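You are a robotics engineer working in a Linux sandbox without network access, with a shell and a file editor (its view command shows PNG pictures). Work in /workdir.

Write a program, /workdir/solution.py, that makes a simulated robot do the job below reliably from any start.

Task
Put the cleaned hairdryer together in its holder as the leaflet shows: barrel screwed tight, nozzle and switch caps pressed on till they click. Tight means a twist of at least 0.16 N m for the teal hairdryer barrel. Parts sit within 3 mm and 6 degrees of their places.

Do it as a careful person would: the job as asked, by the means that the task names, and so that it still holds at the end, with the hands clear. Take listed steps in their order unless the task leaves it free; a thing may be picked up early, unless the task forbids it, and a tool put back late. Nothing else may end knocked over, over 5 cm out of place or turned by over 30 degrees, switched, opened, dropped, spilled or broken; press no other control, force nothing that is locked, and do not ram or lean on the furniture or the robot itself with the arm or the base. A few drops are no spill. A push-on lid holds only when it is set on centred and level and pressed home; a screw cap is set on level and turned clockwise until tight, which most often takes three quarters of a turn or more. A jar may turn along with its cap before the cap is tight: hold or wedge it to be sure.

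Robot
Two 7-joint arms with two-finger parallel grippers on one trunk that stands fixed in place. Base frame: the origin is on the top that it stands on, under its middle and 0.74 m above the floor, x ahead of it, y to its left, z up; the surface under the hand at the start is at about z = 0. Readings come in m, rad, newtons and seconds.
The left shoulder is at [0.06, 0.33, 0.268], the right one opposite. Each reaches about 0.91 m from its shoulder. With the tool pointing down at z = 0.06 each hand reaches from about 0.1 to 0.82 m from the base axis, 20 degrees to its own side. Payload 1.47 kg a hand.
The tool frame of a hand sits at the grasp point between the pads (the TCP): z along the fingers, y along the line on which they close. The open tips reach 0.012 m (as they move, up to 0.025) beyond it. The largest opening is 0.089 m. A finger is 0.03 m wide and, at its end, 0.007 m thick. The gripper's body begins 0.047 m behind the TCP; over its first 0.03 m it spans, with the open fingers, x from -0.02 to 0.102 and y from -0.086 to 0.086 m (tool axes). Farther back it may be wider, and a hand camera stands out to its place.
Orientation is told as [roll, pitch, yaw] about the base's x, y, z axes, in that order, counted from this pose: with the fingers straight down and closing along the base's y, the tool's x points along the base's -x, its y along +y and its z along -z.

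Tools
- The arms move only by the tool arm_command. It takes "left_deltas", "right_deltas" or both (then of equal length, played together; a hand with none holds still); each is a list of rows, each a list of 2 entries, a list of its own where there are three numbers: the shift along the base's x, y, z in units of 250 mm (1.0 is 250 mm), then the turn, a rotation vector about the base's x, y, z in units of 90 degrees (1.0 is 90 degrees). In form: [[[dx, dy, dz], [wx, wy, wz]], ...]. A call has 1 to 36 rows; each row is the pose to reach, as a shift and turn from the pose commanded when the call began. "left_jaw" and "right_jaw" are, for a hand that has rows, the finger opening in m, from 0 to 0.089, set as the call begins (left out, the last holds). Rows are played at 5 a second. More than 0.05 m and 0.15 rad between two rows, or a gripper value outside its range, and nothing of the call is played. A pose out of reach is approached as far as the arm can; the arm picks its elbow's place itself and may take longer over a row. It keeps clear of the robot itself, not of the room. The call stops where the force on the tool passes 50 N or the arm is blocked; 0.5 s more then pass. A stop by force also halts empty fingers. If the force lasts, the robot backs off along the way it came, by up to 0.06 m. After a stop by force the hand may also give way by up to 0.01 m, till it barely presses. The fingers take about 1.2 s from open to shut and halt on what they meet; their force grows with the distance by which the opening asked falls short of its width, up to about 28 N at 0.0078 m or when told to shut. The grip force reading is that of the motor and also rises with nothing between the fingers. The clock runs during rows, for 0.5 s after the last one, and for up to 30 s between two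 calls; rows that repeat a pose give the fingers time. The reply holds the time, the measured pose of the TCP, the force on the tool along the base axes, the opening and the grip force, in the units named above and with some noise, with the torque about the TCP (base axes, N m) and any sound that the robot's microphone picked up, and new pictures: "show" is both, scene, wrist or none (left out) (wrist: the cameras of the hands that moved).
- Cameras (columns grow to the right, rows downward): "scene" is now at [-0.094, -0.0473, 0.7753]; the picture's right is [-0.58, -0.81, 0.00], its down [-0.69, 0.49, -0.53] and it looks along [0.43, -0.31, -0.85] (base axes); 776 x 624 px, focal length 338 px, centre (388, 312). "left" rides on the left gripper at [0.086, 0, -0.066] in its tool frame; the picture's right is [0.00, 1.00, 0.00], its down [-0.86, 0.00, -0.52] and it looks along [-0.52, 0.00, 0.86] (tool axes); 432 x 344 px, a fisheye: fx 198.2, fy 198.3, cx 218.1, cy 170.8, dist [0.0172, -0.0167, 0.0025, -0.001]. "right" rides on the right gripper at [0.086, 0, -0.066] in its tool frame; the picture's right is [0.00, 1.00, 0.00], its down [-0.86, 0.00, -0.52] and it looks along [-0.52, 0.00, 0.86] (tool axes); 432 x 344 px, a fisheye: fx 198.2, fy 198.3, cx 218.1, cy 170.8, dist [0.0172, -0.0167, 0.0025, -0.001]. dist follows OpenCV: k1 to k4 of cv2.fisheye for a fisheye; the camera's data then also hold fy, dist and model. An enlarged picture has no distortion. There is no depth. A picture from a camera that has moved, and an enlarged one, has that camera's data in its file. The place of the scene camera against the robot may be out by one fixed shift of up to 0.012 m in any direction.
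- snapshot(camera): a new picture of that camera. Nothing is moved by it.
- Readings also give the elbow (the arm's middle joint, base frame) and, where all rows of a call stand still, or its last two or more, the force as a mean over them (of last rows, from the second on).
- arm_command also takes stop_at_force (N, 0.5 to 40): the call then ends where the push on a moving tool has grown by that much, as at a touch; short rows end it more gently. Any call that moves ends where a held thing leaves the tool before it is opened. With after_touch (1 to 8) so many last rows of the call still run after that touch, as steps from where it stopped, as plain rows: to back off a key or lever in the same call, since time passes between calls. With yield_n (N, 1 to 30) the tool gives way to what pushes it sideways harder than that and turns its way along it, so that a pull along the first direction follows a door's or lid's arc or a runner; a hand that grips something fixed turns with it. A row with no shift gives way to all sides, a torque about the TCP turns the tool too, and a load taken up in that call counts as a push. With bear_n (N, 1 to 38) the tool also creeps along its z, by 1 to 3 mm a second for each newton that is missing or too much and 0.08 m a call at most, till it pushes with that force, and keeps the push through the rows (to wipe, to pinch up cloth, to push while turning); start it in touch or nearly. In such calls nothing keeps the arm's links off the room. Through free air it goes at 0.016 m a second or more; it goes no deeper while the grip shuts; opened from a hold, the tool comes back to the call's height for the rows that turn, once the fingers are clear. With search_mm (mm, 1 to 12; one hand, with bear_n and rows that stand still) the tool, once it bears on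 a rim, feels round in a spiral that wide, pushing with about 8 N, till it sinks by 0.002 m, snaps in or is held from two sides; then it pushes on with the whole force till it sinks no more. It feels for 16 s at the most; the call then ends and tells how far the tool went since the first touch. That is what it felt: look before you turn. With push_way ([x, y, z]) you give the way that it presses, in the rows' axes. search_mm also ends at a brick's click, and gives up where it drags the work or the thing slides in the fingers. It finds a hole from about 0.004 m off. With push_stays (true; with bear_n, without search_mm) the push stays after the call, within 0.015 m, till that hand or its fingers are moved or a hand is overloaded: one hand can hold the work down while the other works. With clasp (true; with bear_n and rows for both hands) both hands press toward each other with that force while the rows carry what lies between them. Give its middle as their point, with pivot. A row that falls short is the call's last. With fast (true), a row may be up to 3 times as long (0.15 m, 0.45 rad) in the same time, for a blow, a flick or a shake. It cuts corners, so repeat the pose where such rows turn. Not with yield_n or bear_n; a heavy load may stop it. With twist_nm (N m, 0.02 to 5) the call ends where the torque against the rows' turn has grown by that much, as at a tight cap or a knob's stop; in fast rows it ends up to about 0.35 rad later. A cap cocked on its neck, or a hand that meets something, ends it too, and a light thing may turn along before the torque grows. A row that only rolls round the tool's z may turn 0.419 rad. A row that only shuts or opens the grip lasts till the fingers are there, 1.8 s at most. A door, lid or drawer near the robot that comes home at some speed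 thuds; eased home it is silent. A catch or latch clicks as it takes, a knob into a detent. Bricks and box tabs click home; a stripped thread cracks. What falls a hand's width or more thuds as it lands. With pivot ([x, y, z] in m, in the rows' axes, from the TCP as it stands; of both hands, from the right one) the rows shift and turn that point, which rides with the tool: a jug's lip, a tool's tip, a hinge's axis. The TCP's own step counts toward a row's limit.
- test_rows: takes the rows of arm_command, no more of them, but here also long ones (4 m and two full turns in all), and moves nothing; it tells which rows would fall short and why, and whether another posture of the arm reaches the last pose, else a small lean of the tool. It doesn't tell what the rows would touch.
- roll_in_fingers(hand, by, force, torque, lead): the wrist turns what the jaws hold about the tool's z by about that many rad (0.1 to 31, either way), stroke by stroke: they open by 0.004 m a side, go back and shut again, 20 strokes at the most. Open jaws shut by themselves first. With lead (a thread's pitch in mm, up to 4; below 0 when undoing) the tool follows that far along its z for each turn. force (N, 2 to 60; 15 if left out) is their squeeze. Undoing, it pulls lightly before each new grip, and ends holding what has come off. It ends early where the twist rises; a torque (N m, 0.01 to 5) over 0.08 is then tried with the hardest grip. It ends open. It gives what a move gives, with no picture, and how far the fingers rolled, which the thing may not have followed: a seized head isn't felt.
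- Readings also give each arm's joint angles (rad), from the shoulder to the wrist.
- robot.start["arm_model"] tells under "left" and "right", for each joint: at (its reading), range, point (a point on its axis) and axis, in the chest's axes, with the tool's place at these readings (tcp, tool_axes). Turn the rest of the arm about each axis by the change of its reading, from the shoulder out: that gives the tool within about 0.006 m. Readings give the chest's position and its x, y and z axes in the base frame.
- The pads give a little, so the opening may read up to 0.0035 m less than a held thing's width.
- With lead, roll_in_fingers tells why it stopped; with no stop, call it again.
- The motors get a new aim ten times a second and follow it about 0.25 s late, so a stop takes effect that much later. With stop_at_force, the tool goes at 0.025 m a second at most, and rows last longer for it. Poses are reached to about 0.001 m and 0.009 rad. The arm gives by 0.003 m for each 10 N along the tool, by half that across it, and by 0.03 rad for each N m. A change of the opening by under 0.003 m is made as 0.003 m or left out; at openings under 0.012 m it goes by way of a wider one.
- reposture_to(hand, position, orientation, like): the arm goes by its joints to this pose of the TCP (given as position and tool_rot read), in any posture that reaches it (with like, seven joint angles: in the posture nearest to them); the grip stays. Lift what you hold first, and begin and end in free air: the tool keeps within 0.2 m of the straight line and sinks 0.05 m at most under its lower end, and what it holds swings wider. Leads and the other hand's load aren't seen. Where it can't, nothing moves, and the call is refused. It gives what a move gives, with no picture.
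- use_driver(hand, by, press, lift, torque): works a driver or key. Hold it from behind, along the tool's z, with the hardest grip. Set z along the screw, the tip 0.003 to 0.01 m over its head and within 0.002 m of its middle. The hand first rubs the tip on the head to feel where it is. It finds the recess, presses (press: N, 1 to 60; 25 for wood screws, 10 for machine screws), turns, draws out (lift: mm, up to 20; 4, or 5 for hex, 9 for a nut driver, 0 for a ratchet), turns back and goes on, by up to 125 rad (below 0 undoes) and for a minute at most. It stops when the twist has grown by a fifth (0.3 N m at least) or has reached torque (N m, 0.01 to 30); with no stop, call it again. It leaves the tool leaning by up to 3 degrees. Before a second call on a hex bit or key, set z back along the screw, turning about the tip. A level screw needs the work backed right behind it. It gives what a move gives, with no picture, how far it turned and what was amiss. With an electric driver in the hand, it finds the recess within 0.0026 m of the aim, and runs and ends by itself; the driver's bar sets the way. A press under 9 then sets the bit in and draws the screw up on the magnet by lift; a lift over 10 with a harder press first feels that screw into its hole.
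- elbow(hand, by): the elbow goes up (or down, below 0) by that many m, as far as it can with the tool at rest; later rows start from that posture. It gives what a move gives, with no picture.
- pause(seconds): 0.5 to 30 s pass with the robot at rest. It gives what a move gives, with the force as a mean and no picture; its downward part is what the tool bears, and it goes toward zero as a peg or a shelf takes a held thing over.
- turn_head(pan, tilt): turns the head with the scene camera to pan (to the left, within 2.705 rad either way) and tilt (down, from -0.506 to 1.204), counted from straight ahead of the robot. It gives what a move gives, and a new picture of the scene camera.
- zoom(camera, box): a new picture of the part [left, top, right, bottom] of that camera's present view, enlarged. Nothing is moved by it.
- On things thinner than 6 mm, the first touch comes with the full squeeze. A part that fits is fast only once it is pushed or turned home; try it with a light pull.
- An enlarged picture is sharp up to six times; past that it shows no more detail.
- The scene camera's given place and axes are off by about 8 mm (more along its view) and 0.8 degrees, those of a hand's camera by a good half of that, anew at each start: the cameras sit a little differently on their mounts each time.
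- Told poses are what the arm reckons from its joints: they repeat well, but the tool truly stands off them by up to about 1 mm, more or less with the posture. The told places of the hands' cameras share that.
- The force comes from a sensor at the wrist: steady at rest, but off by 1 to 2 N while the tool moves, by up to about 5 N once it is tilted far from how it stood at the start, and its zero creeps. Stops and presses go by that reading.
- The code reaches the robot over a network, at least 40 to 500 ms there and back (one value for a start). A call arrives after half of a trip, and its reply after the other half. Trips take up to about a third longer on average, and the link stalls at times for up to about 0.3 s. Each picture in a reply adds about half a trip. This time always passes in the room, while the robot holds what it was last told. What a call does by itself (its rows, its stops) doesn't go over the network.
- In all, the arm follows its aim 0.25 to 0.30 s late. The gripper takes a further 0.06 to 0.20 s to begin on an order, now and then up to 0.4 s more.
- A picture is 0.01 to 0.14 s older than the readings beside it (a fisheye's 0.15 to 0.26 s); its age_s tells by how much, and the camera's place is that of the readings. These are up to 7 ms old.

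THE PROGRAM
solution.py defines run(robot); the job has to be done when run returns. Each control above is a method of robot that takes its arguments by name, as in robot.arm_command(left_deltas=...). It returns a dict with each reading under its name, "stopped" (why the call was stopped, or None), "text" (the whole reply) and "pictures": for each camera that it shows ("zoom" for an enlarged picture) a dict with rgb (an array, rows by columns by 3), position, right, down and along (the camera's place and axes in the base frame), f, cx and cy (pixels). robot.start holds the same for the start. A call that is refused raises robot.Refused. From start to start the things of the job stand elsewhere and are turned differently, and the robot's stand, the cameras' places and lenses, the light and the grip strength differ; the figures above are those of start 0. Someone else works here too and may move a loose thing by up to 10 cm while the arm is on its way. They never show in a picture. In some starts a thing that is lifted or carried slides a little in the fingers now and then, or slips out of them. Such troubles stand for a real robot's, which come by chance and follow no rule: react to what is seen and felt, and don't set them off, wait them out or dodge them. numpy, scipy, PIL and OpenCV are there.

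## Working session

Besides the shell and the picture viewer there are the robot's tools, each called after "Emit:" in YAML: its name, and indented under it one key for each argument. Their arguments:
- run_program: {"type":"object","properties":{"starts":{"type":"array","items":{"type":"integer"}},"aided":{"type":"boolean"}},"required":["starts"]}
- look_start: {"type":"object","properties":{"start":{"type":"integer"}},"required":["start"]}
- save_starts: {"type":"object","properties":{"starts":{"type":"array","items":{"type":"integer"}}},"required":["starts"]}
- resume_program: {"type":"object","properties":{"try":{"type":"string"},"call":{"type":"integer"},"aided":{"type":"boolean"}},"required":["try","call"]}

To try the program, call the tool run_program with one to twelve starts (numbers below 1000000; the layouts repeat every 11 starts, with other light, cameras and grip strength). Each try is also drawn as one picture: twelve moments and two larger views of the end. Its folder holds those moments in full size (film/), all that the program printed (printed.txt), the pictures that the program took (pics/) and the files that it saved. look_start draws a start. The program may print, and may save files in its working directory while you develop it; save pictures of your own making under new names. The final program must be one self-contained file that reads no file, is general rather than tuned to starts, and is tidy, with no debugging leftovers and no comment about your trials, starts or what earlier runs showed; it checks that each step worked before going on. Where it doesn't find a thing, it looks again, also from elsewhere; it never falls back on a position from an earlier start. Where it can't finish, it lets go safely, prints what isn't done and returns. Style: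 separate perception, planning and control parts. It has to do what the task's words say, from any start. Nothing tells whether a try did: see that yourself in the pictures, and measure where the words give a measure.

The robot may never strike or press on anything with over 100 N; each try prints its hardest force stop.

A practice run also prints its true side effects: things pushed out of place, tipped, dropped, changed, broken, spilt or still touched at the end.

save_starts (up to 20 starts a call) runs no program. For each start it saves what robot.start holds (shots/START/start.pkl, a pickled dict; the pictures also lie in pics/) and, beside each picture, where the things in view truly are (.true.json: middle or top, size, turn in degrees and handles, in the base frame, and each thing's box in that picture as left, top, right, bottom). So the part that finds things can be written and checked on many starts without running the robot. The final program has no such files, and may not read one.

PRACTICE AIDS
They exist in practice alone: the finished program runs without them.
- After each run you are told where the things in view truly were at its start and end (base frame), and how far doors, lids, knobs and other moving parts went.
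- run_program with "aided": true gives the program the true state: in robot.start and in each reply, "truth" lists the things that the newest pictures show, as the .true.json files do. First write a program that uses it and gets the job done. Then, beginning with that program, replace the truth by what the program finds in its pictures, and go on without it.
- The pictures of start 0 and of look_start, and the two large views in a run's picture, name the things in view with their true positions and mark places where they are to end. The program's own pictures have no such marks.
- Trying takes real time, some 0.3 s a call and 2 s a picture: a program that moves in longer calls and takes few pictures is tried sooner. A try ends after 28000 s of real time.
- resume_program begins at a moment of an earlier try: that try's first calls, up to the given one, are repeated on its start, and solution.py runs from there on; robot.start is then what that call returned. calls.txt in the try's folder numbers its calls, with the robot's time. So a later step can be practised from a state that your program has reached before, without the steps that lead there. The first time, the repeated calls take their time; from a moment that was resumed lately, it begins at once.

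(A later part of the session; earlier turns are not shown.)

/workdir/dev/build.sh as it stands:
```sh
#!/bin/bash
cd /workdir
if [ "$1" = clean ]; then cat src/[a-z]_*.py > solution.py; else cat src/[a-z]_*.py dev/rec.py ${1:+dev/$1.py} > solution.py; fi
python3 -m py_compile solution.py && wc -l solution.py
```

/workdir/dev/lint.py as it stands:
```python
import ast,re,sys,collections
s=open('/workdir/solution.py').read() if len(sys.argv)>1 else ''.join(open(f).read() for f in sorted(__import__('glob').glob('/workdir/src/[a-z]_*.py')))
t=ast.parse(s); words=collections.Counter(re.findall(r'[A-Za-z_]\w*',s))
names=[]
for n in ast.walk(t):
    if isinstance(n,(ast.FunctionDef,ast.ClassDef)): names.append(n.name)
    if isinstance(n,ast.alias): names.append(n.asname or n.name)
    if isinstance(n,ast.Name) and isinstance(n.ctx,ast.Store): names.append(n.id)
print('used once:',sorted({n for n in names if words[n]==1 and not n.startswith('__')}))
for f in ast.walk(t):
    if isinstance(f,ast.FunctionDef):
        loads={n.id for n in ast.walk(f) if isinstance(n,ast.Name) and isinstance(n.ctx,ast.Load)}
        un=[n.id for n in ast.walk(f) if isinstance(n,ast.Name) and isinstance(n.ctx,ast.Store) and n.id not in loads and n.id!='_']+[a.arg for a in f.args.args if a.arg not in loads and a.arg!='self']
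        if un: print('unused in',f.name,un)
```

Emit:
run_program:
  starts: [108,109,110,111,112,113]
  aided: true

```text
start 108: the program ran to its end; ended at 1001 s after 547 calls; force stops 0; side effects: none; picture: runs/037_start108/film.png
truly, at the start (base frame, m): teal hairdryer housing middle [0.183, -0.619, 0.027], turned -85.0 degrees; white lint filter middle [0.137, -0.431, 0.011], turned 72.0 degrees; hairdryer fan motor middle [0.203, -0.24, 0.033], turned 45.0 degrees; copper heater coil middle [0.379, -0.282, 0.034], turned 129.0 degrees; beige mica sleeve middle [0.029, -0.565, 0.046], turned 37.0 degrees; steel front grille middle [0.245, -0.33, 0.008], turned -133.0 degrees; teal hairdryer barrel middle [0.218, -0.793, 0.028], turned 147.0 degrees; black hairdryer nozzle middle [0.368, -0.73, 0.031], turned 97.0 degrees; red switch cap middle [0.081, -0.157, 0.007], turned 118.0 degrees; blue switch cap middle [0.394, -0.45, 0.007], turned 89.0 degrees; pink gift box left lid wing middle [0.371, -0.029, 0.002], turned to 0.0 degrees (shut 90.0, open 0.0); desk bell middle [0.65, -0.1, 0.428], turned 90.0 degrees; pink gift box lid middle [0.265, -0.026, 0.002], turned to 0.0 degrees (shut 90.0, open 0.0); pink gift box lid flap middle [0.265, -0.127, 0.002], turned to 0.0 degrees (shut 90.0, open 0.0); pink gift box left back ear middle [0.381, 0.081, 0.002], turned to 0.0 degrees (shut 90.0, open 0.0); pink gift box back wall middle [0.265, 0.08, 0.002], turned to -0.0 degrees (shut 90.0, open 0.0)
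truly, at the end (base frame, m): teal hairdryer housing middle [0.285, -0.502, 0.039], turned -91.0 degrees; white lint filter middle [0.286, -0.44, 0.026], turned 105.0 degrees; hairdryer fan motor middle [0.285, -0.44, 0.053], turned -15.0 degrees; copper heater coil middle [0.285, -0.44, 0.106], turned 90.0 degrees; steel front grille middle [0.286, -0.441, 0.162], turned -177.0 degrees; teal hairdryer barrel middle [0.285, -0.441, 0.109], turned 117.0 degrees; black hairdryer nozzle middle [0.286, -0.441, 0.177], turned 91.0 degrees; red switch cap middle [0.285, -0.503, 0.05], turned 28.0 degrees; blue switch cap middle [0.285, -0.539, 0.05], turned 133.0 degrees; pink gift box inner wall middle [0.265, 0.358, 0.002], turned to -0.0 degrees (shut 90.0, open 0.0); pink gift box wall top middle [0.265, 0.331, 0.002], turned to -0.0 degrees (shut 90.0, open 0.0); pink gift box right front ear middle [0.149, 0.304, 0.002], turned to -0.0 degrees (shut 90.0, open 0.0); pink gift box front wall middle [0.265, 0.303, 0.002], turned to -0.0 degrees (shut 90.0, open 0.0)
truly, parts that move: pink gift box left lid wing turns from 90 (shut) to 0 (open) degrees: 0 at the start, 0 to 0 on the way, 0 at the end; pink gift box lid turns from 90 (shut) to 0 (open) degrees: 0 at the start, 0 to 0 on the way, 0 at the end; pink gift box lid flap turns from 90 (shut) to 0 (open) degrees: 0 at the start, 0 to 0 on the way, 0 at the end; pink gift box left back ear turns from 90 (shut) to 0 (open) degrees: 0 at the start, 0 to 0 on the way, 0 at the end; pink gift box back wall turns from 90 (shut) to 0 (open) degrees: -0 at the start, -0 to -0 on the way, -0 at the end; pink gift box inner wall turns from 90 (shut) to 0 (open) degrees: -0 at the start, -0 to -0 on the way, -0 at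 the end; pink gift box wall top turns from 90 (shut) to 0 (open) degrees: -0 at the start, -0 to -0 on the way, -0 at the end; pink gift box right front ear turns from 90 (shut) to 0 (open) degrees: -0 at the start, -0 to -0 on the way, -0 at the end
The filter has slid by 2.1 mm and 1 degrees in the fingers.
The sleeve has slid by 20.3 mm and 5 degrees in the fingers.
Setback: the sleeve no longer sits well in the fingers.
The grille has slid by 4.3 mm and 1 degrees in the fingers.
The hairdryer is put together.
cpu 123 s, calls 547

start 109: the program ran to its end; ended at 859 s after 448 calls; force stops 0; side effects: none; picture: runs/037_start109/film.png
truly, at the start (base frame, m): teal hairdryer housing middle [0.224, -0.232, 0.027], turned -80.0 degrees; white lint filter middle [0.406, 0.014, 0.011], turned -175.0 degrees; hairdryer fan motor middle [0.171, -0.013, 0.033], turned -169.0 degrees; copper heater coil middle [0.432, -0.296, 0.034], turned -178.0 degrees; beige mica sleeve middle [0.389, -0.089, 0.046], turned 168.0 degrees; steel front grille middle [0.357, -0.408, 0.008], turned -48.0 degrees; teal hairdryer barrel middle [0.398, -0.53, 0.028], turned -39.0 degrees; black hairdryer nozzle middle [0.207, -0.528, 0.031], turned -77.0 degrees; red switch cap middle [0.127, -0.244, 0.007], turned -15.0 degrees; blue switch cap middle [0.262, -0.445, 0.007], turned -172.0 degrees; leaflet middle [0.592, -0.22, 0.133], turned -90.0 degrees; pink gift box lid flap middle [0.315, 0.123, 0.002], turned to 0.0 degrees (shut 90.0, open 0.0); empty tissue box middle [0.71, -0.2, 0.441], turned 94.0 degrees; pink gift box left lid wing middle [0.421, 0.221, 0.002], turned to 0.0 degrees (shut 90.0, open 0.0); pink gift box lid middle [0.315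, 0.224, 0.002], turned to 0.0 degrees (shut 90.0, open 0.0)
truly, at the end (base frame, m): teal hairdryer housing middle [0.335, -0.253, 0.039], turned -90.0 degrees; white lint filter middle [0.334, -0.192, 0.026], turned 170.0 degrees; hairdryer fan motor middle [0.334, -0.191, 0.053], turned 147.0 degrees; copper heater coil middle [0.334, -0.192, 0.106], turned -148.0 degrees; beige mica sleeve middle [0.333, -0.192, 0.095], turned 169.0 degrees; steel front grille middle [0.335, -0.192, 0.162], turned 58.0 degrees; teal hairdryer barrel middle [0.335, -0.192, 0.109], turned 172.0 degrees; black hairdryer nozzle middle [0.334, -0.192, 0.177], turned -87.0 degrees; red switch cap middle [0.335, -0.254, 0.05], turned -77.0 degrees; blue switch cap middle [0.335, -0.29, 0.05], turned -128.0 degrees; pink gift box right front ear middle [0.199, 0.554, 0.002], turned to -0.0 degrees (shut 90.0, open 0.0); pink gift box right side middle [0.199, 0.442, 0.002], turned to 0.0 degrees (shut 90.0, open 0.0); pink gift box wall top middle [0.315, 0.581, 0.002], turned to -0.0 degrees (shut 90.0, open 0.0); pink gift box inner wall middle [0.315, 0.608, 0.002], turned to -0.0 degrees (shut 90.0, open 0.0); pink gift box front wall middle [0.315, 0.553, 0.002], turned to -0.0 degrees (shut 90.0, open 0.0); pink gift box middle [0.315, 0.442, 0.002], turned -180.0 degrees
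truly, parts that move: pink gift box lid flap turns from 90 (shut) to 0 (open) degrees: 0 at the start, 0 to 0 on the way, 0 at the end; pink gift box left lid wing turns from 90 (shut) to 0 (open) degrees: 0 at the start, 0 to 0 on the way, 0 at the end; pink gift box lid turns from 90 (shut) to 0 (open) degrees: 0 at the start, 0 to 0 on the way, 0 at the end; pink gift box right side turns from 90 (shut) to 0 (open) degrees: 0 at the start, 0 to 0 on the way, 0 at the end; pink gift box wall top turns from 90 (shut) to 0 (open) degrees: -0 at the start, -0 to -0 on the way, -0 at the end; pink gift box inner wall turns from 90 (shut) to 0 (open) degrees: -0 at the start, -0 to -0 on the way, -0 at the end; pink gift box front wall turns from 90 (shut) to 0 (open) degrees: -0 at the start, -0 to -0 on the way, -0 at the end; pink gift box right back ear turns from 90 (shut) to 0 (open) degrees: 0 at the start, 0 to 0 on the way, 0 at the end
The hairdryer is put together.
cpu 104 s, calls 448

start 110: the program ran to its end; ended at 1033 s after 480 calls; force stops 0; side effects: none; picture: runs/037_start110/film.png
truly, at the start (base frame, m): teal hairdryer housing middle [0.176, -0.325, 0.027], turned -98.0 degrees; white lint filter middle [0.18, -0.168, 0.011], turned 49.0 degrees; hairdryer fan motor middle [0.345, -0.118, 0.033], turned -163.0 degrees; copper heater coil middle [0.453, -0.355, 0.034], turned -171.0 degrees; beige mica sleeve middle [0.411, -0.547, 0.046], turned -21.0 degrees; steel front grille middle [0.427, -0.431, 0.008], turned 95.0 degrees; teal hairdryer barrel middle [0.274, -0.56, 0.028], turned -47.0 degrees; black hairdryer nozzle middle [0.142, -0.588, 0.031], turned 167.0 degrees; red switch cap middle [0.255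, -0.193, 0.007], turned 127.0 degrees; blue switch cap middle [0.084, -0.427, 0.007], turned 148.0 degrees; pink gift box lid flap middle [0.315, 0.023, 0.002], turned to 0.0 degrees (shut 90.0, open 0.0); pink gift box left lid wing middle [0.421, 0.121, 0.002], turned to 0.0 degrees (shut 90.0, open 0.0); pink gift box lid middle [0.315, 0.124, 0.002], turned to 0.0 degrees (shut 90.0, open 0.0); desk bell middle [0.7, 0.05, 0.428], turned 90.0 degrees; pink gift box right lid wing middle [0.209, 0.121, 0.002], turned to 0.0 degrees (shut 90.0, open 0.0); pink gift box left back ear middle [0.431, 0.231, 0.002], turned to 0.0 degrees (shut 90.0, open 0.0)
truly, at the end (base frame, m): teal hairdryer housing middle [0.336, -0.35, 0.039], turned -90.0 degrees; white lint filter middle [0.337, -0.29, 0.026], turned 5.0 degrees; hairdryer fan motor middle [0.336, -0.29, 0.053], turned -177.0 degrees; copper heater coil middle [0.336, -0.29, 0.106], turned -90.0 degrees; beige mica sleeve middle [0.336, -0.29, 0.095], turned 25.0 degrees; steel front grille middle [0.336, -0.289, 0.162], turned 125.0 degrees; teal hairdryer barrel middle [0.336, -0.289, 0.109], turned -23.0 degrees; black hairdryer nozzle middle [0.336, -0.29, 0.177], turned -89.0 degrees; red switch cap middle [0.336, -0.351, 0.05], turned 68.0 degrees; blue switch cap middle [0.336, -0.387, 0.05], turned -152.0 degrees; pink gift box right front ear middle [0.199, 0.454, 0.002], turned to -0.0 degrees (shut 90.0, open 0.0); pink gift box inner wall middle [0.315, 0.508, 0.002], turned to -0.0 degrees (shut 90.0, open 0.0); pink gift box wall top middle [0.315, 0.481, 0.002], turned to -0.0 degrees (shut 90.0, open 0.0); pink gift box front wall middle [0.315, 0.453, 0.002], turned to -0.0 degrees (shut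 90.0, open 0.0); pink gift box right side middle [0.199, 0.342, 0.002], turned to 0.0 degrees (shut 90.0, open 0.0); pink gift box middle [0.315, 0.342, 0.002], turned -180.0 degrees
truly, parts that move: pink gift box lid flap turns from 90 (shut) to 0 (open) degrees: 0 at the start, 0 to 0 on the way, 0 at the end; pink gift box left lid wing turns from 90 (shut) to 0 (open) degrees: 0 at the start, 0 to 0 on the way, 0 at the end; pink gift box lid turns from 90 (shut) to 0 (open) degrees: 0 at the start, 0 to 0 on the way, 0 at the end; pink gift box right lid wing turns from 90 (shut) to 0 (open) degrees: 0 at the start, 0 to 0 on the way, 0 at the end; pink gift box left back ear turns from 90 (shut) to 0 (open) degrees: 0 at the start, 0 to 0 on the way, 0 at the end; pink gift box right front ear turns from 90 (shut) to 0 (open) degrees: -0 at the start, -0 to -0 on the way, -0 at the end; pink gift box inner wall turns from 90 (shut) to 0 (open) degrees: -0 at the start, -0 to -0 on the way, -0 at the end; pink gift box wall top turns from 90 (shut) to 0 (open) degrees: -0 at the start, -0 to -0 on the way, -0 at the end
Setback: the housing is not where it was.
The red cap has slid by 1.9 mm and 0 degrees in the fingers.
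The hairdryer is put together.
cpu 131 s, calls 480

start 111: the program ran to its end; ended at 963 s after 503 calls; force stops 0; side effects: none; picture: runs/037_start111/film.png
truly, at the start (base frame, m): teal hairdryer housing middle [0.184, -0.118, 0.027], turned 84.0 degrees; white lint filter middle [0.183, 0.034, 0.011], turned 46.0 degrees; hairdryer fan motor middle [0.09, 0.05, 0.033], turned -105.0 degrees; copper heater coil middle [0.428, 0.091, 0.034], turned -71.0 degrees; beige mica sleeve middle [0.442, -0.237, 0.046], turned -10.0 degrees; steel front grille middle [0.442, -0.04, 0.008], turned 113.0 degrees; teal hairdryer barrel middle [0.36, -0.339, 0.028], turned 168.0 degrees; black hairdryer nozzle middle [0.242, -0.401, 0.031], turned -59.0 degrees; red switch cap middle [0.274, 0.1, 0.007], turned -94.0 degrees; blue switch cap middle [0.321, 0.15, 0.007], turned 134.0 degrees; leaflet middle [0.586, -0.097, 0.133], turned -90.0 degrees; pink gift box lid flap middle [0.315, 0.223, 0.002], turned to 0.0 degrees (shut 90.0, open 0.0); empty tissue box middle [0.71, -0.1, 0.441], turned 94.0 degrees; desk bell middle [0.7, 0.25, 0.428], turned 90.0 degrees; pink gift box left lid wing middle [0.421, 0.321, 0.002], turned to 0.0 degrees (shut 90.0, open 0.0); snake plant middle [0.7, -0.47, 0.575], turned 90.0 degrees
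truly, at the end (base frame, m): teal hairdryer housing middle [0.335, -0.153, 0.039], turned -90.0 degrees; white lint filter middle [0.335, -0.091, 0.026], turned 32.0 degrees; hairdryer fan motor middle [0.335, -0.091, 0.053], turned -104.0 degrees; copper heater coil middle [0.334, -0.091, 0.106], turned -90.0 degrees; beige mica sleeve middle [0.334, -0.091, 0.095], turned 34.0 degrees; steel front grille middle [0.335, -0.092, 0.162], turned 9.0 degrees; teal hairdryer barrel middle [0.335, -0.092, 0.109], turned 12.0 degrees; black hairdryer nozzle middle [0.334, -0.092, 0.177], turned -90.0 degrees; red switch cap middle [0.335, -0.154, 0.05], turned -94.0 degrees; blue switch cap middle [0.335, -0.19, 0.05], turned 178.0 degrees; pink gift box right side middle [0.199, 0.542, 0.002], turned to 0.0 degrees (shut 90.0, open 0.0); pink gift box right front ear middle [0.199, 0.654, 0.002], turned to -0.0 degrees (shut 90.0, open 0.0); pink gift box middle [0.315, 0.542, 0.002], turned -180.0 degrees; pink gift box right back ear middle [0.199, 0.431, 0.002], turned to 0.0 degrees (shut 90.0, open 0.0); pink gift box front wall middle [0.315, 0.653, 0.002], turned to -0.0 degrees (shut 90.0, open 0.0); pink gift box wall top middle [0.315, 0.681, 0.002], turned to -0.0 degrees (shut 90.0, open 0.0)
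truly, parts that move: pink gift box lid flap turns from 90 (shut) to 0 (open) degrees: 0 at the start, 0 to 0 on the way, 0 at the end; pink gift box left lid wing turns from 90 (shut) to 0 (open) degrees: 0 at the start, 0 to 0 on the way, 0 at the end; pink gift box right side turns from 90 (shut) to 0 (open) degrees: 0 at the start, 0 to 0 on the way, 0 at the end; pink gift box right back ear turns from 90 (shut) to 0 (open) degrees: 0 at the start, 0 to 0 on the way, 0 at the end; pink gift box front wall turns from 90 (shut) to 0 (open) degrees: -0 at the start, -0 to -0 on the way, -0 at the end; pink gift box wall top turns from 90 (shut) to 0 (open) degrees: -0 at the start, -0 to -0 on the way, -0 at the end; pink gift box inner wall turns from 90 (shut) to 0 (open) degrees: -0 at the start, -0 to -0 on the way, -0 at the end; pink gift box right front ear turns from 90 (shut) to 0 (open) degrees: -0 at the start, -0 to -0 on the way, -0 at the end
Setback: the filter is not where it was.
The barrel has slid by 4.2 mm and 0 degrees in the fingers.
The hairdryer is put together.
cpu 109 s, calls 503

start 112: the program ran to its end; ended at 912 s after 438 calls; force stops 0; side effects: none; picture: runs/037_start112/film.png
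truly, at the start (base frame, m): teal hairdryer housing middle [0.138, -0.192, 0.027], turned 156.0 degrees; white lint filter middle [0.416, -0.086, 0.011], turned 64.0 degrees; hairdryer fan motor middle [0.201, -0.063, 0.033], turned -71.0 degrees; copper heater coil middle [0.43, 0.015, 0.034], turned -116.0 degrees; beige mica sleeve middle [0.377, -0.494, 0.046], turned 55.0 degrees; steel front grille middle [0.428, -0.354, 0.008], turned -32.0 degrees; teal hairdryer barrel middle [0.29, -0.461, 0.053], turned -103.0 degrees; black hairdryer nozzle middle [0.224, -0.35, 0.031], turned 174.0 degrees; red switch cap middle [0.16, 0.061, 0.007], turned 63.0 degrees; blue switch cap middle [0.278, -0.043, 0.007], turned -51.0 degrees; leaflet middle [0.592, -0.22, 0.133], turned -90.0 degrees; desk bell middle [0.7, 0.15, 0.428], turned 90.0 degrees; empty tissue box middle [0.71, -0.2, 0.441], turned 94.0 degrees; pink gift box lid flap middle [0.315, 0.123, 0.002], turned to 0.0 degrees (shut 90.0, open 0.0); pink gift box left lid wing middle [0.421, 0.221, 0.002], turned to 0.0 degrees (shut 90.0, open 0.0); snake plant middle [0.7, -0.57, 0.575], turned 90.0 degrees
truly, at the end (base frame, m): teal hairdryer housing middle [0.336, -0.251, 0.039], turned -90.0 degrees; white lint filter middle [0.337, -0.19, 0.026], turned 34.0 degrees; hairdryer fan motor middle [0.336, -0.19, 0.053], turned -102.0 degrees; copper heater coil middle [0.335, -0.19, 0.106], turned -150.0 degrees; beige mica sleeve middle [0.335, -0.191, 0.095], turned 115.0 degrees; steel front grille middle [0.337, -0.19, 0.162], turned 44.0 degrees; teal hairdryer barrel middle [0.336, -0.19, 0.109], turned 100.0 degrees; black hairdryer nozzle middle [0.336, -0.19, 0.177], turned -88.0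 degrees; red switch cap middle [0.336, -0.252, 0.05], turned 47.0 degrees; blue switch cap middle [0.336, -0.288, 0.05], turned -156.0 degrees; pink gift box right side middle [0.199, 0.442, 0.002], turned to 0.0 degrees (shut 90.0, open 0.0); pink gift box wall top middle [0.315, 0.581, 0.002], turned to -0.0 degrees (shut 90.0, open 0.0); pink gift box inner wall middle [0.315, 0.608, 0.002], turned to -0.0 degrees (shut 90.0, open 0.0); pink gift box front wall middle [0.315, 0.553, 0.002], turned to -0.0 degrees (shut 90.0, open 0.0); pink gift box middle [0.315, 0.442, 0.002], turned -180.0 degrees; pink gift box right back ear middle [0.199, 0.331, 0.002], turned to 0.0 degrees (shut 90.0, open 0.0)
truly, parts that move: pink gift box lid flap turns from 90 (shut) to 0 (open) degrees: 0 at the start, 0 to 0 on the way, 0 at the end; pink gift box left lid wing turns from 90 (shut) to 0 (open) degrees: 0 at the start, 0 to 0 on the way, 0 at the end; pink gift box right side turns from 90 (shut) to 0 (open) degrees: 0 at the start, 0 to 0 on the way, 0 at the end; pink gift box wall top turns from 90 (shut) to 0 (open) degrees: -0 at the start, -0 to -0 on the way, -0 at the end; pink gift box inner wall turns from 90 (shut) to 0 (open) degrees: -0 at the start, -0 to -0 on the way, -0 at the end; pink gift box front wall turns from 90 (shut) to 0 (open) degrees: -0 at the start, -0 to -0 on the way, -0 at the end; pink gift box right back ear turns from 90 (shut) to 0 (open) degrees: 0 at the start, 0 to 0 on the way, 0 at the end; pink gift box right lid wing turns from 90 (shut) to 0 (open) degrees: 0 at the start, 0 to 0 on the way, 0 at the end
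The hairdryer is put together.
cpu 103 s, calls 438

start 113: the program ran to its end; ended at 1069 s after 487 calls; force stops 0; side effects: none; picture: runs/037_start113/film.png
truly, at the start (base frame, m): teal hairdryer housing middle [0.217, -0.373, 0.027], turned -88.0 degrees; white lint filter middle [0.252, -0.11, 0.011], turned -8.0 degrees; hairdryer fan motor middle [0.42, -0.255, 0.033], turned 130.0 degrees; copper heater coil middle [0.331, -0.216, 0.034], turned 13.0 degrees; beige mica sleeve middle [0.39, -0.631, 0.046], turned -179.0 degrees; steel front grille middle [0.429, -0.338, 0.008], turned -158.0 degrees; teal hairdryer barrel middle [0.246, -0.638, 0.028], turned -145.0 degrees; black hairdryer nozzle middle [0.079, -0.449, 0.031], turned -129.0 degrees; red switch cap middle [0.157, -0.224, 0.007], turned -13.0 degrees; blue switch cap middle [0.271, -0.2, 0.007], turned 26.0 degrees; pink gift box left lid wing middle [0.421, 0.071, 0.002], turned to 0.0 degrees (shut 90.0, open 0.0); pink gift box lid flap middle [0.315, -0.027, 0.002], turned to 0.0 degrees (shut 90.0, open 0.0); leaflet middle [0.584, -0.311, 0.133], turned -91.0 degrees; pink gift box lid middle [0.315, 0.074, 0.002], turned to 0.0 degrees (shut 90.0, open 0.0); desk bell middle [0.7, 0.0, 0.428], turned 90.0 degrees; pink gift box left back ear middle [0.431, 0.181, 0.002], turned to 0.0 degrees (shut 90.0, open 0.0)
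truly, at the end (base frame, m): teal hairdryer housing middle [0.336, -0.402, 0.039], turned -90.0 degrees; white lint filter middle [0.336, -0.341, 0.026], turned -53.0 degrees; hairdryer fan motor middle [0.335, -0.342, 0.053], turned 131.0 degrees; copper heater coil middle [0.335, -0.341, 0.106], turned -29.0 degrees; beige mica sleeve middle [0.335, -0.341, 0.095], turned -134.0 degrees; steel front grille middle [0.336, -0.342, 0.162], turned -159.0 degrees; teal hairdryer barrel middle [0.336, -0.341, 0.109], turned -51.0 degrees; black hairdryer nozzle middle [0.336, -0.341, 0.177], turned -91.0 degrees; red switch cap middle [0.336, -0.403, 0.05], turned -91.0 degrees; blue switch cap middle [0.335, -0.439, 0.05], turned -20.0 degrees; pink gift box right front ear middle [0.199, 0.404, 0.002], turned to -0.0 degrees (shut 90.0, open 0.0); pink gift box inner wall middle [0.315, 0.458, 0.002], turned to -0.0 degrees (shut 90.0, open 0.0); pink gift box wall top middle [0.315, 0.431, 0.002], turned to -0.0 degrees (shut 90.0, open 0.0); pink gift box front wall middle [0.315, 0.403, 0.002], turned to -0.0 degrees (shut 90.0, open 0.0); pink gift box right side middle [0.199, 0.292, 0.002], turned to 0.0 degrees (shut 90.0, open 0.0)
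truly, parts that move: pink gift box left lid wing turns from 90 (shut) to 0 (open) degrees: 0 at the start, 0 to 0 on the way, 0 at the end; pink gift box lid flap turns from 90 (shut) to 0 (open) degrees: 0 at the start, 0 to 0 on the way, 0 at the end; pink gift box lid turns from 90 (shut) to 0 (open) degrees: 0 at the start, 0 to 0 on the way, 0 at the end; pink gift box left back ear turns from 90 (shut) to 0 (open) degrees: 0 at the start, 0 to 0 on the way, 0 at the end; pink gift box right front ear turns from 90 (shut) to 0 (open) degrees: -0 at the start, -0 to -0 on the way, -0 at the end; pink gift box inner wall turns from 90 (shut) to 0 (open) degrees: -0 at the start, -0 to -0 on the way, -0 at the end; pink gift box wall top turns from 90 (shut) to 0 (open) degrees: -0 at the start, -0 to -0 on the way, -0 at the end; pink gift box front wall turns from 90 (shut) to 0 (open) degrees: -0 at the start, -0 to -0 on the way, -0 at the end
The hairdryer is put together.
cpu 114 s, calls 487
```

```bash
cd /workdir; for s in 108 109 110 111 112 113; do echo "== $s"; cat runs/037_start$s/printed.txt | cut -c1-140 | head -40; done; cat dev/rec.py | head -70
```

```text
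== 108
The filter has slid by 2.1 mm and 1 degrees in the fingers.
The sleeve has slid by 20.3 mm and 5 degrees in the fingers.
Setback: the sleeve no longer sits well in the fingers.
The grille has slid by 4.3 mm and 1 degrees in the fingers.
The hairdryer is put together.
cpu 123 s, calls 547
== 109
The hairdryer is put together.
cpu 104 s, calls 448
== 110
Setback: the housing is not where it was.
The red cap has slid by 1.9 mm and 0 degrees in the fingers.
The hairdryer is put together.
cpu 131 s, calls 480
== 111
Setback: the filter is not where it was.
The barrel has slid by 4.2 mm and 0 degrees in the fingers.
The hairdryer is put together.
cpu 109 s, calls 503
== 112
The hairdryer is put together.
cpu 103 s, calls 438
== 113
The hairdryer is put together.
cpu 114 s, calls 487


# ---- dev recorder
import pickle as _pickle, time as _time, traceback as _tb
np.set_printoptions(precision=2,suppress=True,linewidth=200)
_Q=[0]; _LOG=[]; _N=[0]; _print=print
def _note(*a): _LOG.append('%d '%_N[0]+' '.join(str(x) for x in a))
def print(*a):
    _note('##',*a)
    if 'injected' in a[0]: return
    if not str(a[0]).startswith('The') or 'shift it' in a[0] or 'fallen' in a[0] or 'slid' in a[0] or 'caught' in a[0] or 'together' in a[0]: _print(*a)
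class _Rec:
    def __init__(s,robot): s._r=robot; s.start=robot.start; s.Refused=robot.Refused; s.log=[('start',{},robot.start)]
    def __getattr__(s,n):
        f=getattr(s._r,n)
        def call(**k):
            try: r=f(**k)
            except s.Refused as e:
                s.log.append((n,k,str(e))); _N[0]+=1; _note('REFUSED',e); raise
            s.log.append((n,k,r)); _N[0]+=1
            if 'right_joint angles' in r: _Q[0]=r['right_joint angles']
            if n=='test_rows' and 'every row' not in r['text']: _note('test:',r['text'][:300].replace('\n',' | '))
            if n=='reposture_to': _note('REPOSTURE',k,r['right_joint angles'],r['stopped'])
            if n=='arm_command':
                x=[l for l in r['text'].split('\n') if not l.startswith(('left','right','chest','head ','time'))]
                o={a:b for a,b in k.items() if 'deltas' not in a}
                if x or o: _note('  cmd',o,np.array(r['right_position'])*1000,'F',r['right_contact_force'],'T',r['right_ft_torque'],'w',r['right_grip_width'],'q7',r['right_joint angles'][6],x)
            return r
        return call
def _wrap(owner,name,say):
    f=owner[name] if isinstance(owner,dict) else getattr(owner,name)
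    def g(*a,**k):
        r=f(*a,**k); say(r,*a,**k); return r
    if isinstance(owner,dict): owner[name]=g
    else: setattr(owner,name,g)
def _p(T): return '%s h%.0f l%.0f tw%.0f'%(place_of(T).round(),heading_of(T)/DEG,lean_of(T)/DEG,ring_place(T)[1]/DEG)
_wrap(Scene,'lay_over',lambda r,s,f,v: (len(v)<5 or r[0]>0.55) and _note('laid',f.body.shape.name,len(v),f.body.middle,'tilt %.0f'%(tilt_of(f.body.pose)/DEG),'share %.2f c %.2f'%r))
_wrap(Scene,'find',lambda r,s,p,*a,**k: _note('FIND',p.name,'%.2f'%r,p in s.loose))
_wrap(Scene,'gone',lambda r,s,v,*a: _note('overview',[(b.shape.name,round(certainty(b,[v],s.bodies(but=b.shape)),2)) for b in s.loose.values() if v.frames(v.project(b.middle),20)]))
_wrap(Scene,'calibrate',lambda r,s,b,v,**k: _note('mount',place_of(v[0].mount.error),turn_between(np.eye(4),v[0].mount.error)*1000))
_wrap(globals(),'is_seated',lambda r,st,b,sc: _note('seated',st.part.name,r,b.place-axis_of(st,sc),'tilt %.1f'%(tilt_of(b.pose)/DEG)))
_wrap(Planner,'next_move',lambda m,s,*a: _note('PLAN',s.step.part.name,m and (_p(m.fetch[-1]),'->',_p(m.tool),m.seats),np.array(_Q[0])))
_wrap(Planner,'nudge',lambda m,s: _note('NUDGE',s.step.part.name,m and (_p(m.fetch[-1]),m.stroke.round(),m.on_top)))
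_wrap(Scene,'find_perched',lambda r,s,p,*a,**k: _note('PERCHED',p.name,p in s.loose and (s.loose[p].middle.round(1),round(tilt_of(s.loose[p].pose)/DEG))))
_wrap(globals(),'find_in_hand',lambda r,b,v,*a,**k: _note('in hand',b.shape.name,'share %.2f'%r[0],'change',(apply(r[1],b.shape.middle)-b.middle)@v.hand.pose[:3,:3],turn_between(b.pose,r[1])@v.hand.pose[:3,:3]/DEG))
_run=run
def run(robot):
    R=_Rec(robot); t=_time.process_time()
    try: _run(R)
    except Exception:
        _note(_tb.format_exc()); _print(_tb.format_exc()[-600:])
    finally:
        if type(robot).__name__!='Replay': _pickle.dump([(n,a,{**r,'pictures':{k:{**p,'rgb':None} for k,p in (r.get('pictures') or {}).items()}} if isinstance(r,dict) else r) for n,a,r in R.log],open('rec.pkl','wb'))
        open('dev.txt','w').write('\n'.join(_LOG)+'\n'); _print('cpu %.0f s, calls %d'%(_time.process_time()-t,len(R.log)-1))
```

View /workdir/runs/037_start108/film.png

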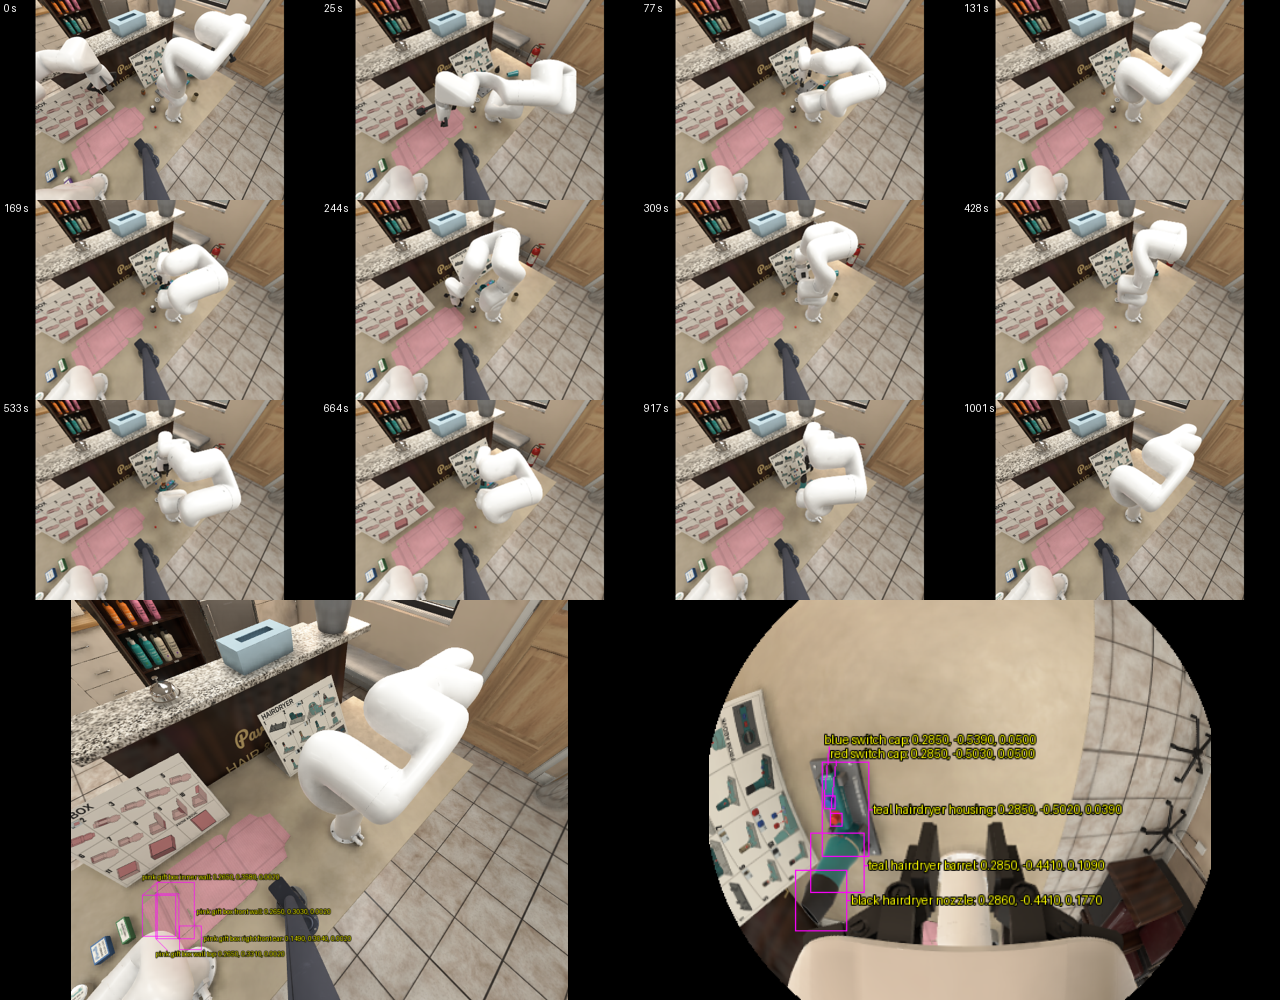

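```bash
cd /workdir && for s in 108 109 110 111 112 113; do echo "== $s"; grep -E "## The (barrel is tight|.* clicked)|seated (nozzle|red|blue|barrel|grille)|crack|thud" runs/037_start$s/dev.txt | cut -c1-150; done
```

```text
== 108
385 ## The barrel is tight at 0.27 N m.
392 seated barrel True [1.85 0.8  0.23] tilt 0.5
420 seated grille True [ 0.29 -0.18  0.6 ] tilt 0.2
448 ## The nozzle has clicked home.
455 seated nozzle True [-1.06 -0.39  0.91] tilt 0.2
492 ## The red cap has clicked home.
499 seated red cap True [-0.55  0.37  1.28] tilt 0.7
538 ## The blue cap has clicked home.
545 seated blue cap True [ 0.17 -1.25  0.34] tilt 0.7
== 109
280 ## The barrel is tight at 0.28 N m.
287 seated barrel True [0.79 0.45 0.09] tilt 0.2
316 seated grille True [0.64 0.21 0.22] tilt 0.1
347 ## The nozzle has clicked home.
354 seated nozzle True [-2.2  -0.9   0.39] tilt 0.1
394 ## The red cap has clicked home.
401 seated red cap True [ 0.31 -0.8   0.03] tilt 0.2
439 ## The blue cap has clicked home.
446 seated blue cap True [ 0.3  -0.36  0.64] tilt 0.1
== 110
316 ## The barrel is tight at 0.28 N m.
323 seated barrel True [0.43 1.96 0.18] tilt 0.6
352 seated grille True [1.12 0.33 0.39] tilt 0.1
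381 ## The nozzle has clicked home.
388 seated nozzle True [ 0.47 -0.38  0.72] tilt 0.0
428 ## The red cap has clicked home.
435 seated red cap True [ 0.18 -0.1  -0.49] tilt 0.3
471 ## The blue cap has clicked home.
478 seated blue cap True [ 0.07 -0.01 -0.48] tilt 0.2
== 111
317 ## The barrel is tight at 0.28 N m.
324 seated barrel True [0.1  0.27 0.39] tilt 0.3
353 seated grille True [ 0.13 -0.06  0.16] tilt 0.3
402 ## The nozzle has clicked home.
409 seated nozzle True [-1.05 -0.87  0.34] tilt 0.1
448 ## The red cap has clicked home.
455 seated red cap True [ 0.31 -0.27 -0.32] tilt 0.1
494 ## The blue cap has clicked home.
501 seated blue cap True [ 0.34 -0.09  0.55] tilt 0.4
== 112
253 ## The barrel is tight at 0.27 N m.
260 seated barrel True [0.91 0.02 0.11] tilt 0.3
289 seated grille True [ 0.75 -0.07  0.26] tilt 0.2
339 ## The nozzle has clicked home.
346 seated nozzle True [-0.52  0.29  0.43] tilt 0.0
385 ## The red cap has clicked home.
392 seated red cap True [ 0.54 -0.24 -0.01] tilt 0.4
429 ## The blue cap has clicked home.
436 seated blue cap True [0.29 0.05 0.08] tilt 0.2
== 113
299 ## The barrel is tight at 0.27 N m.
306 seated barrel True [-0.13  1.21  0.35] tilt 0.4
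337 seated grille True [ 0.32 -0.7   0.33] tilt 0.1
386 ## The nozzle has clicked home.
393 seated nozzle True [ 1.42 -0.12  0.66] tilt 0.1
432 ## The red cap has clicked home.
439 seated red cap True [ 0.16 -0.26 -0.49] tilt 0.3
478 ## The blue cap has clicked home.
485 seated blue cap True [ 0.41  0.26 -0.88] tilt 0.5
```

```bash
cd /workdir && dev/build.sh clean && python3 dev/lint.py && cp solution.py dev/final_b.py; grep -n "open(\|truth\|pickle\|import" solution.py
```

```text
2161 solution.py
used once: []
7:from collections import Counter
8:from dataclasses import dataclass, field, replace
9:from functools import cached_property, lru_cache, partial
10:from itertools import islice, product
12:import cv2
13:import numpy as np
14:from scipy.ndimage import maximum_filter, uniform_filter
15:from scipy.spatial import KDTree
16:from scipy.spatial.transform import Rotation
```

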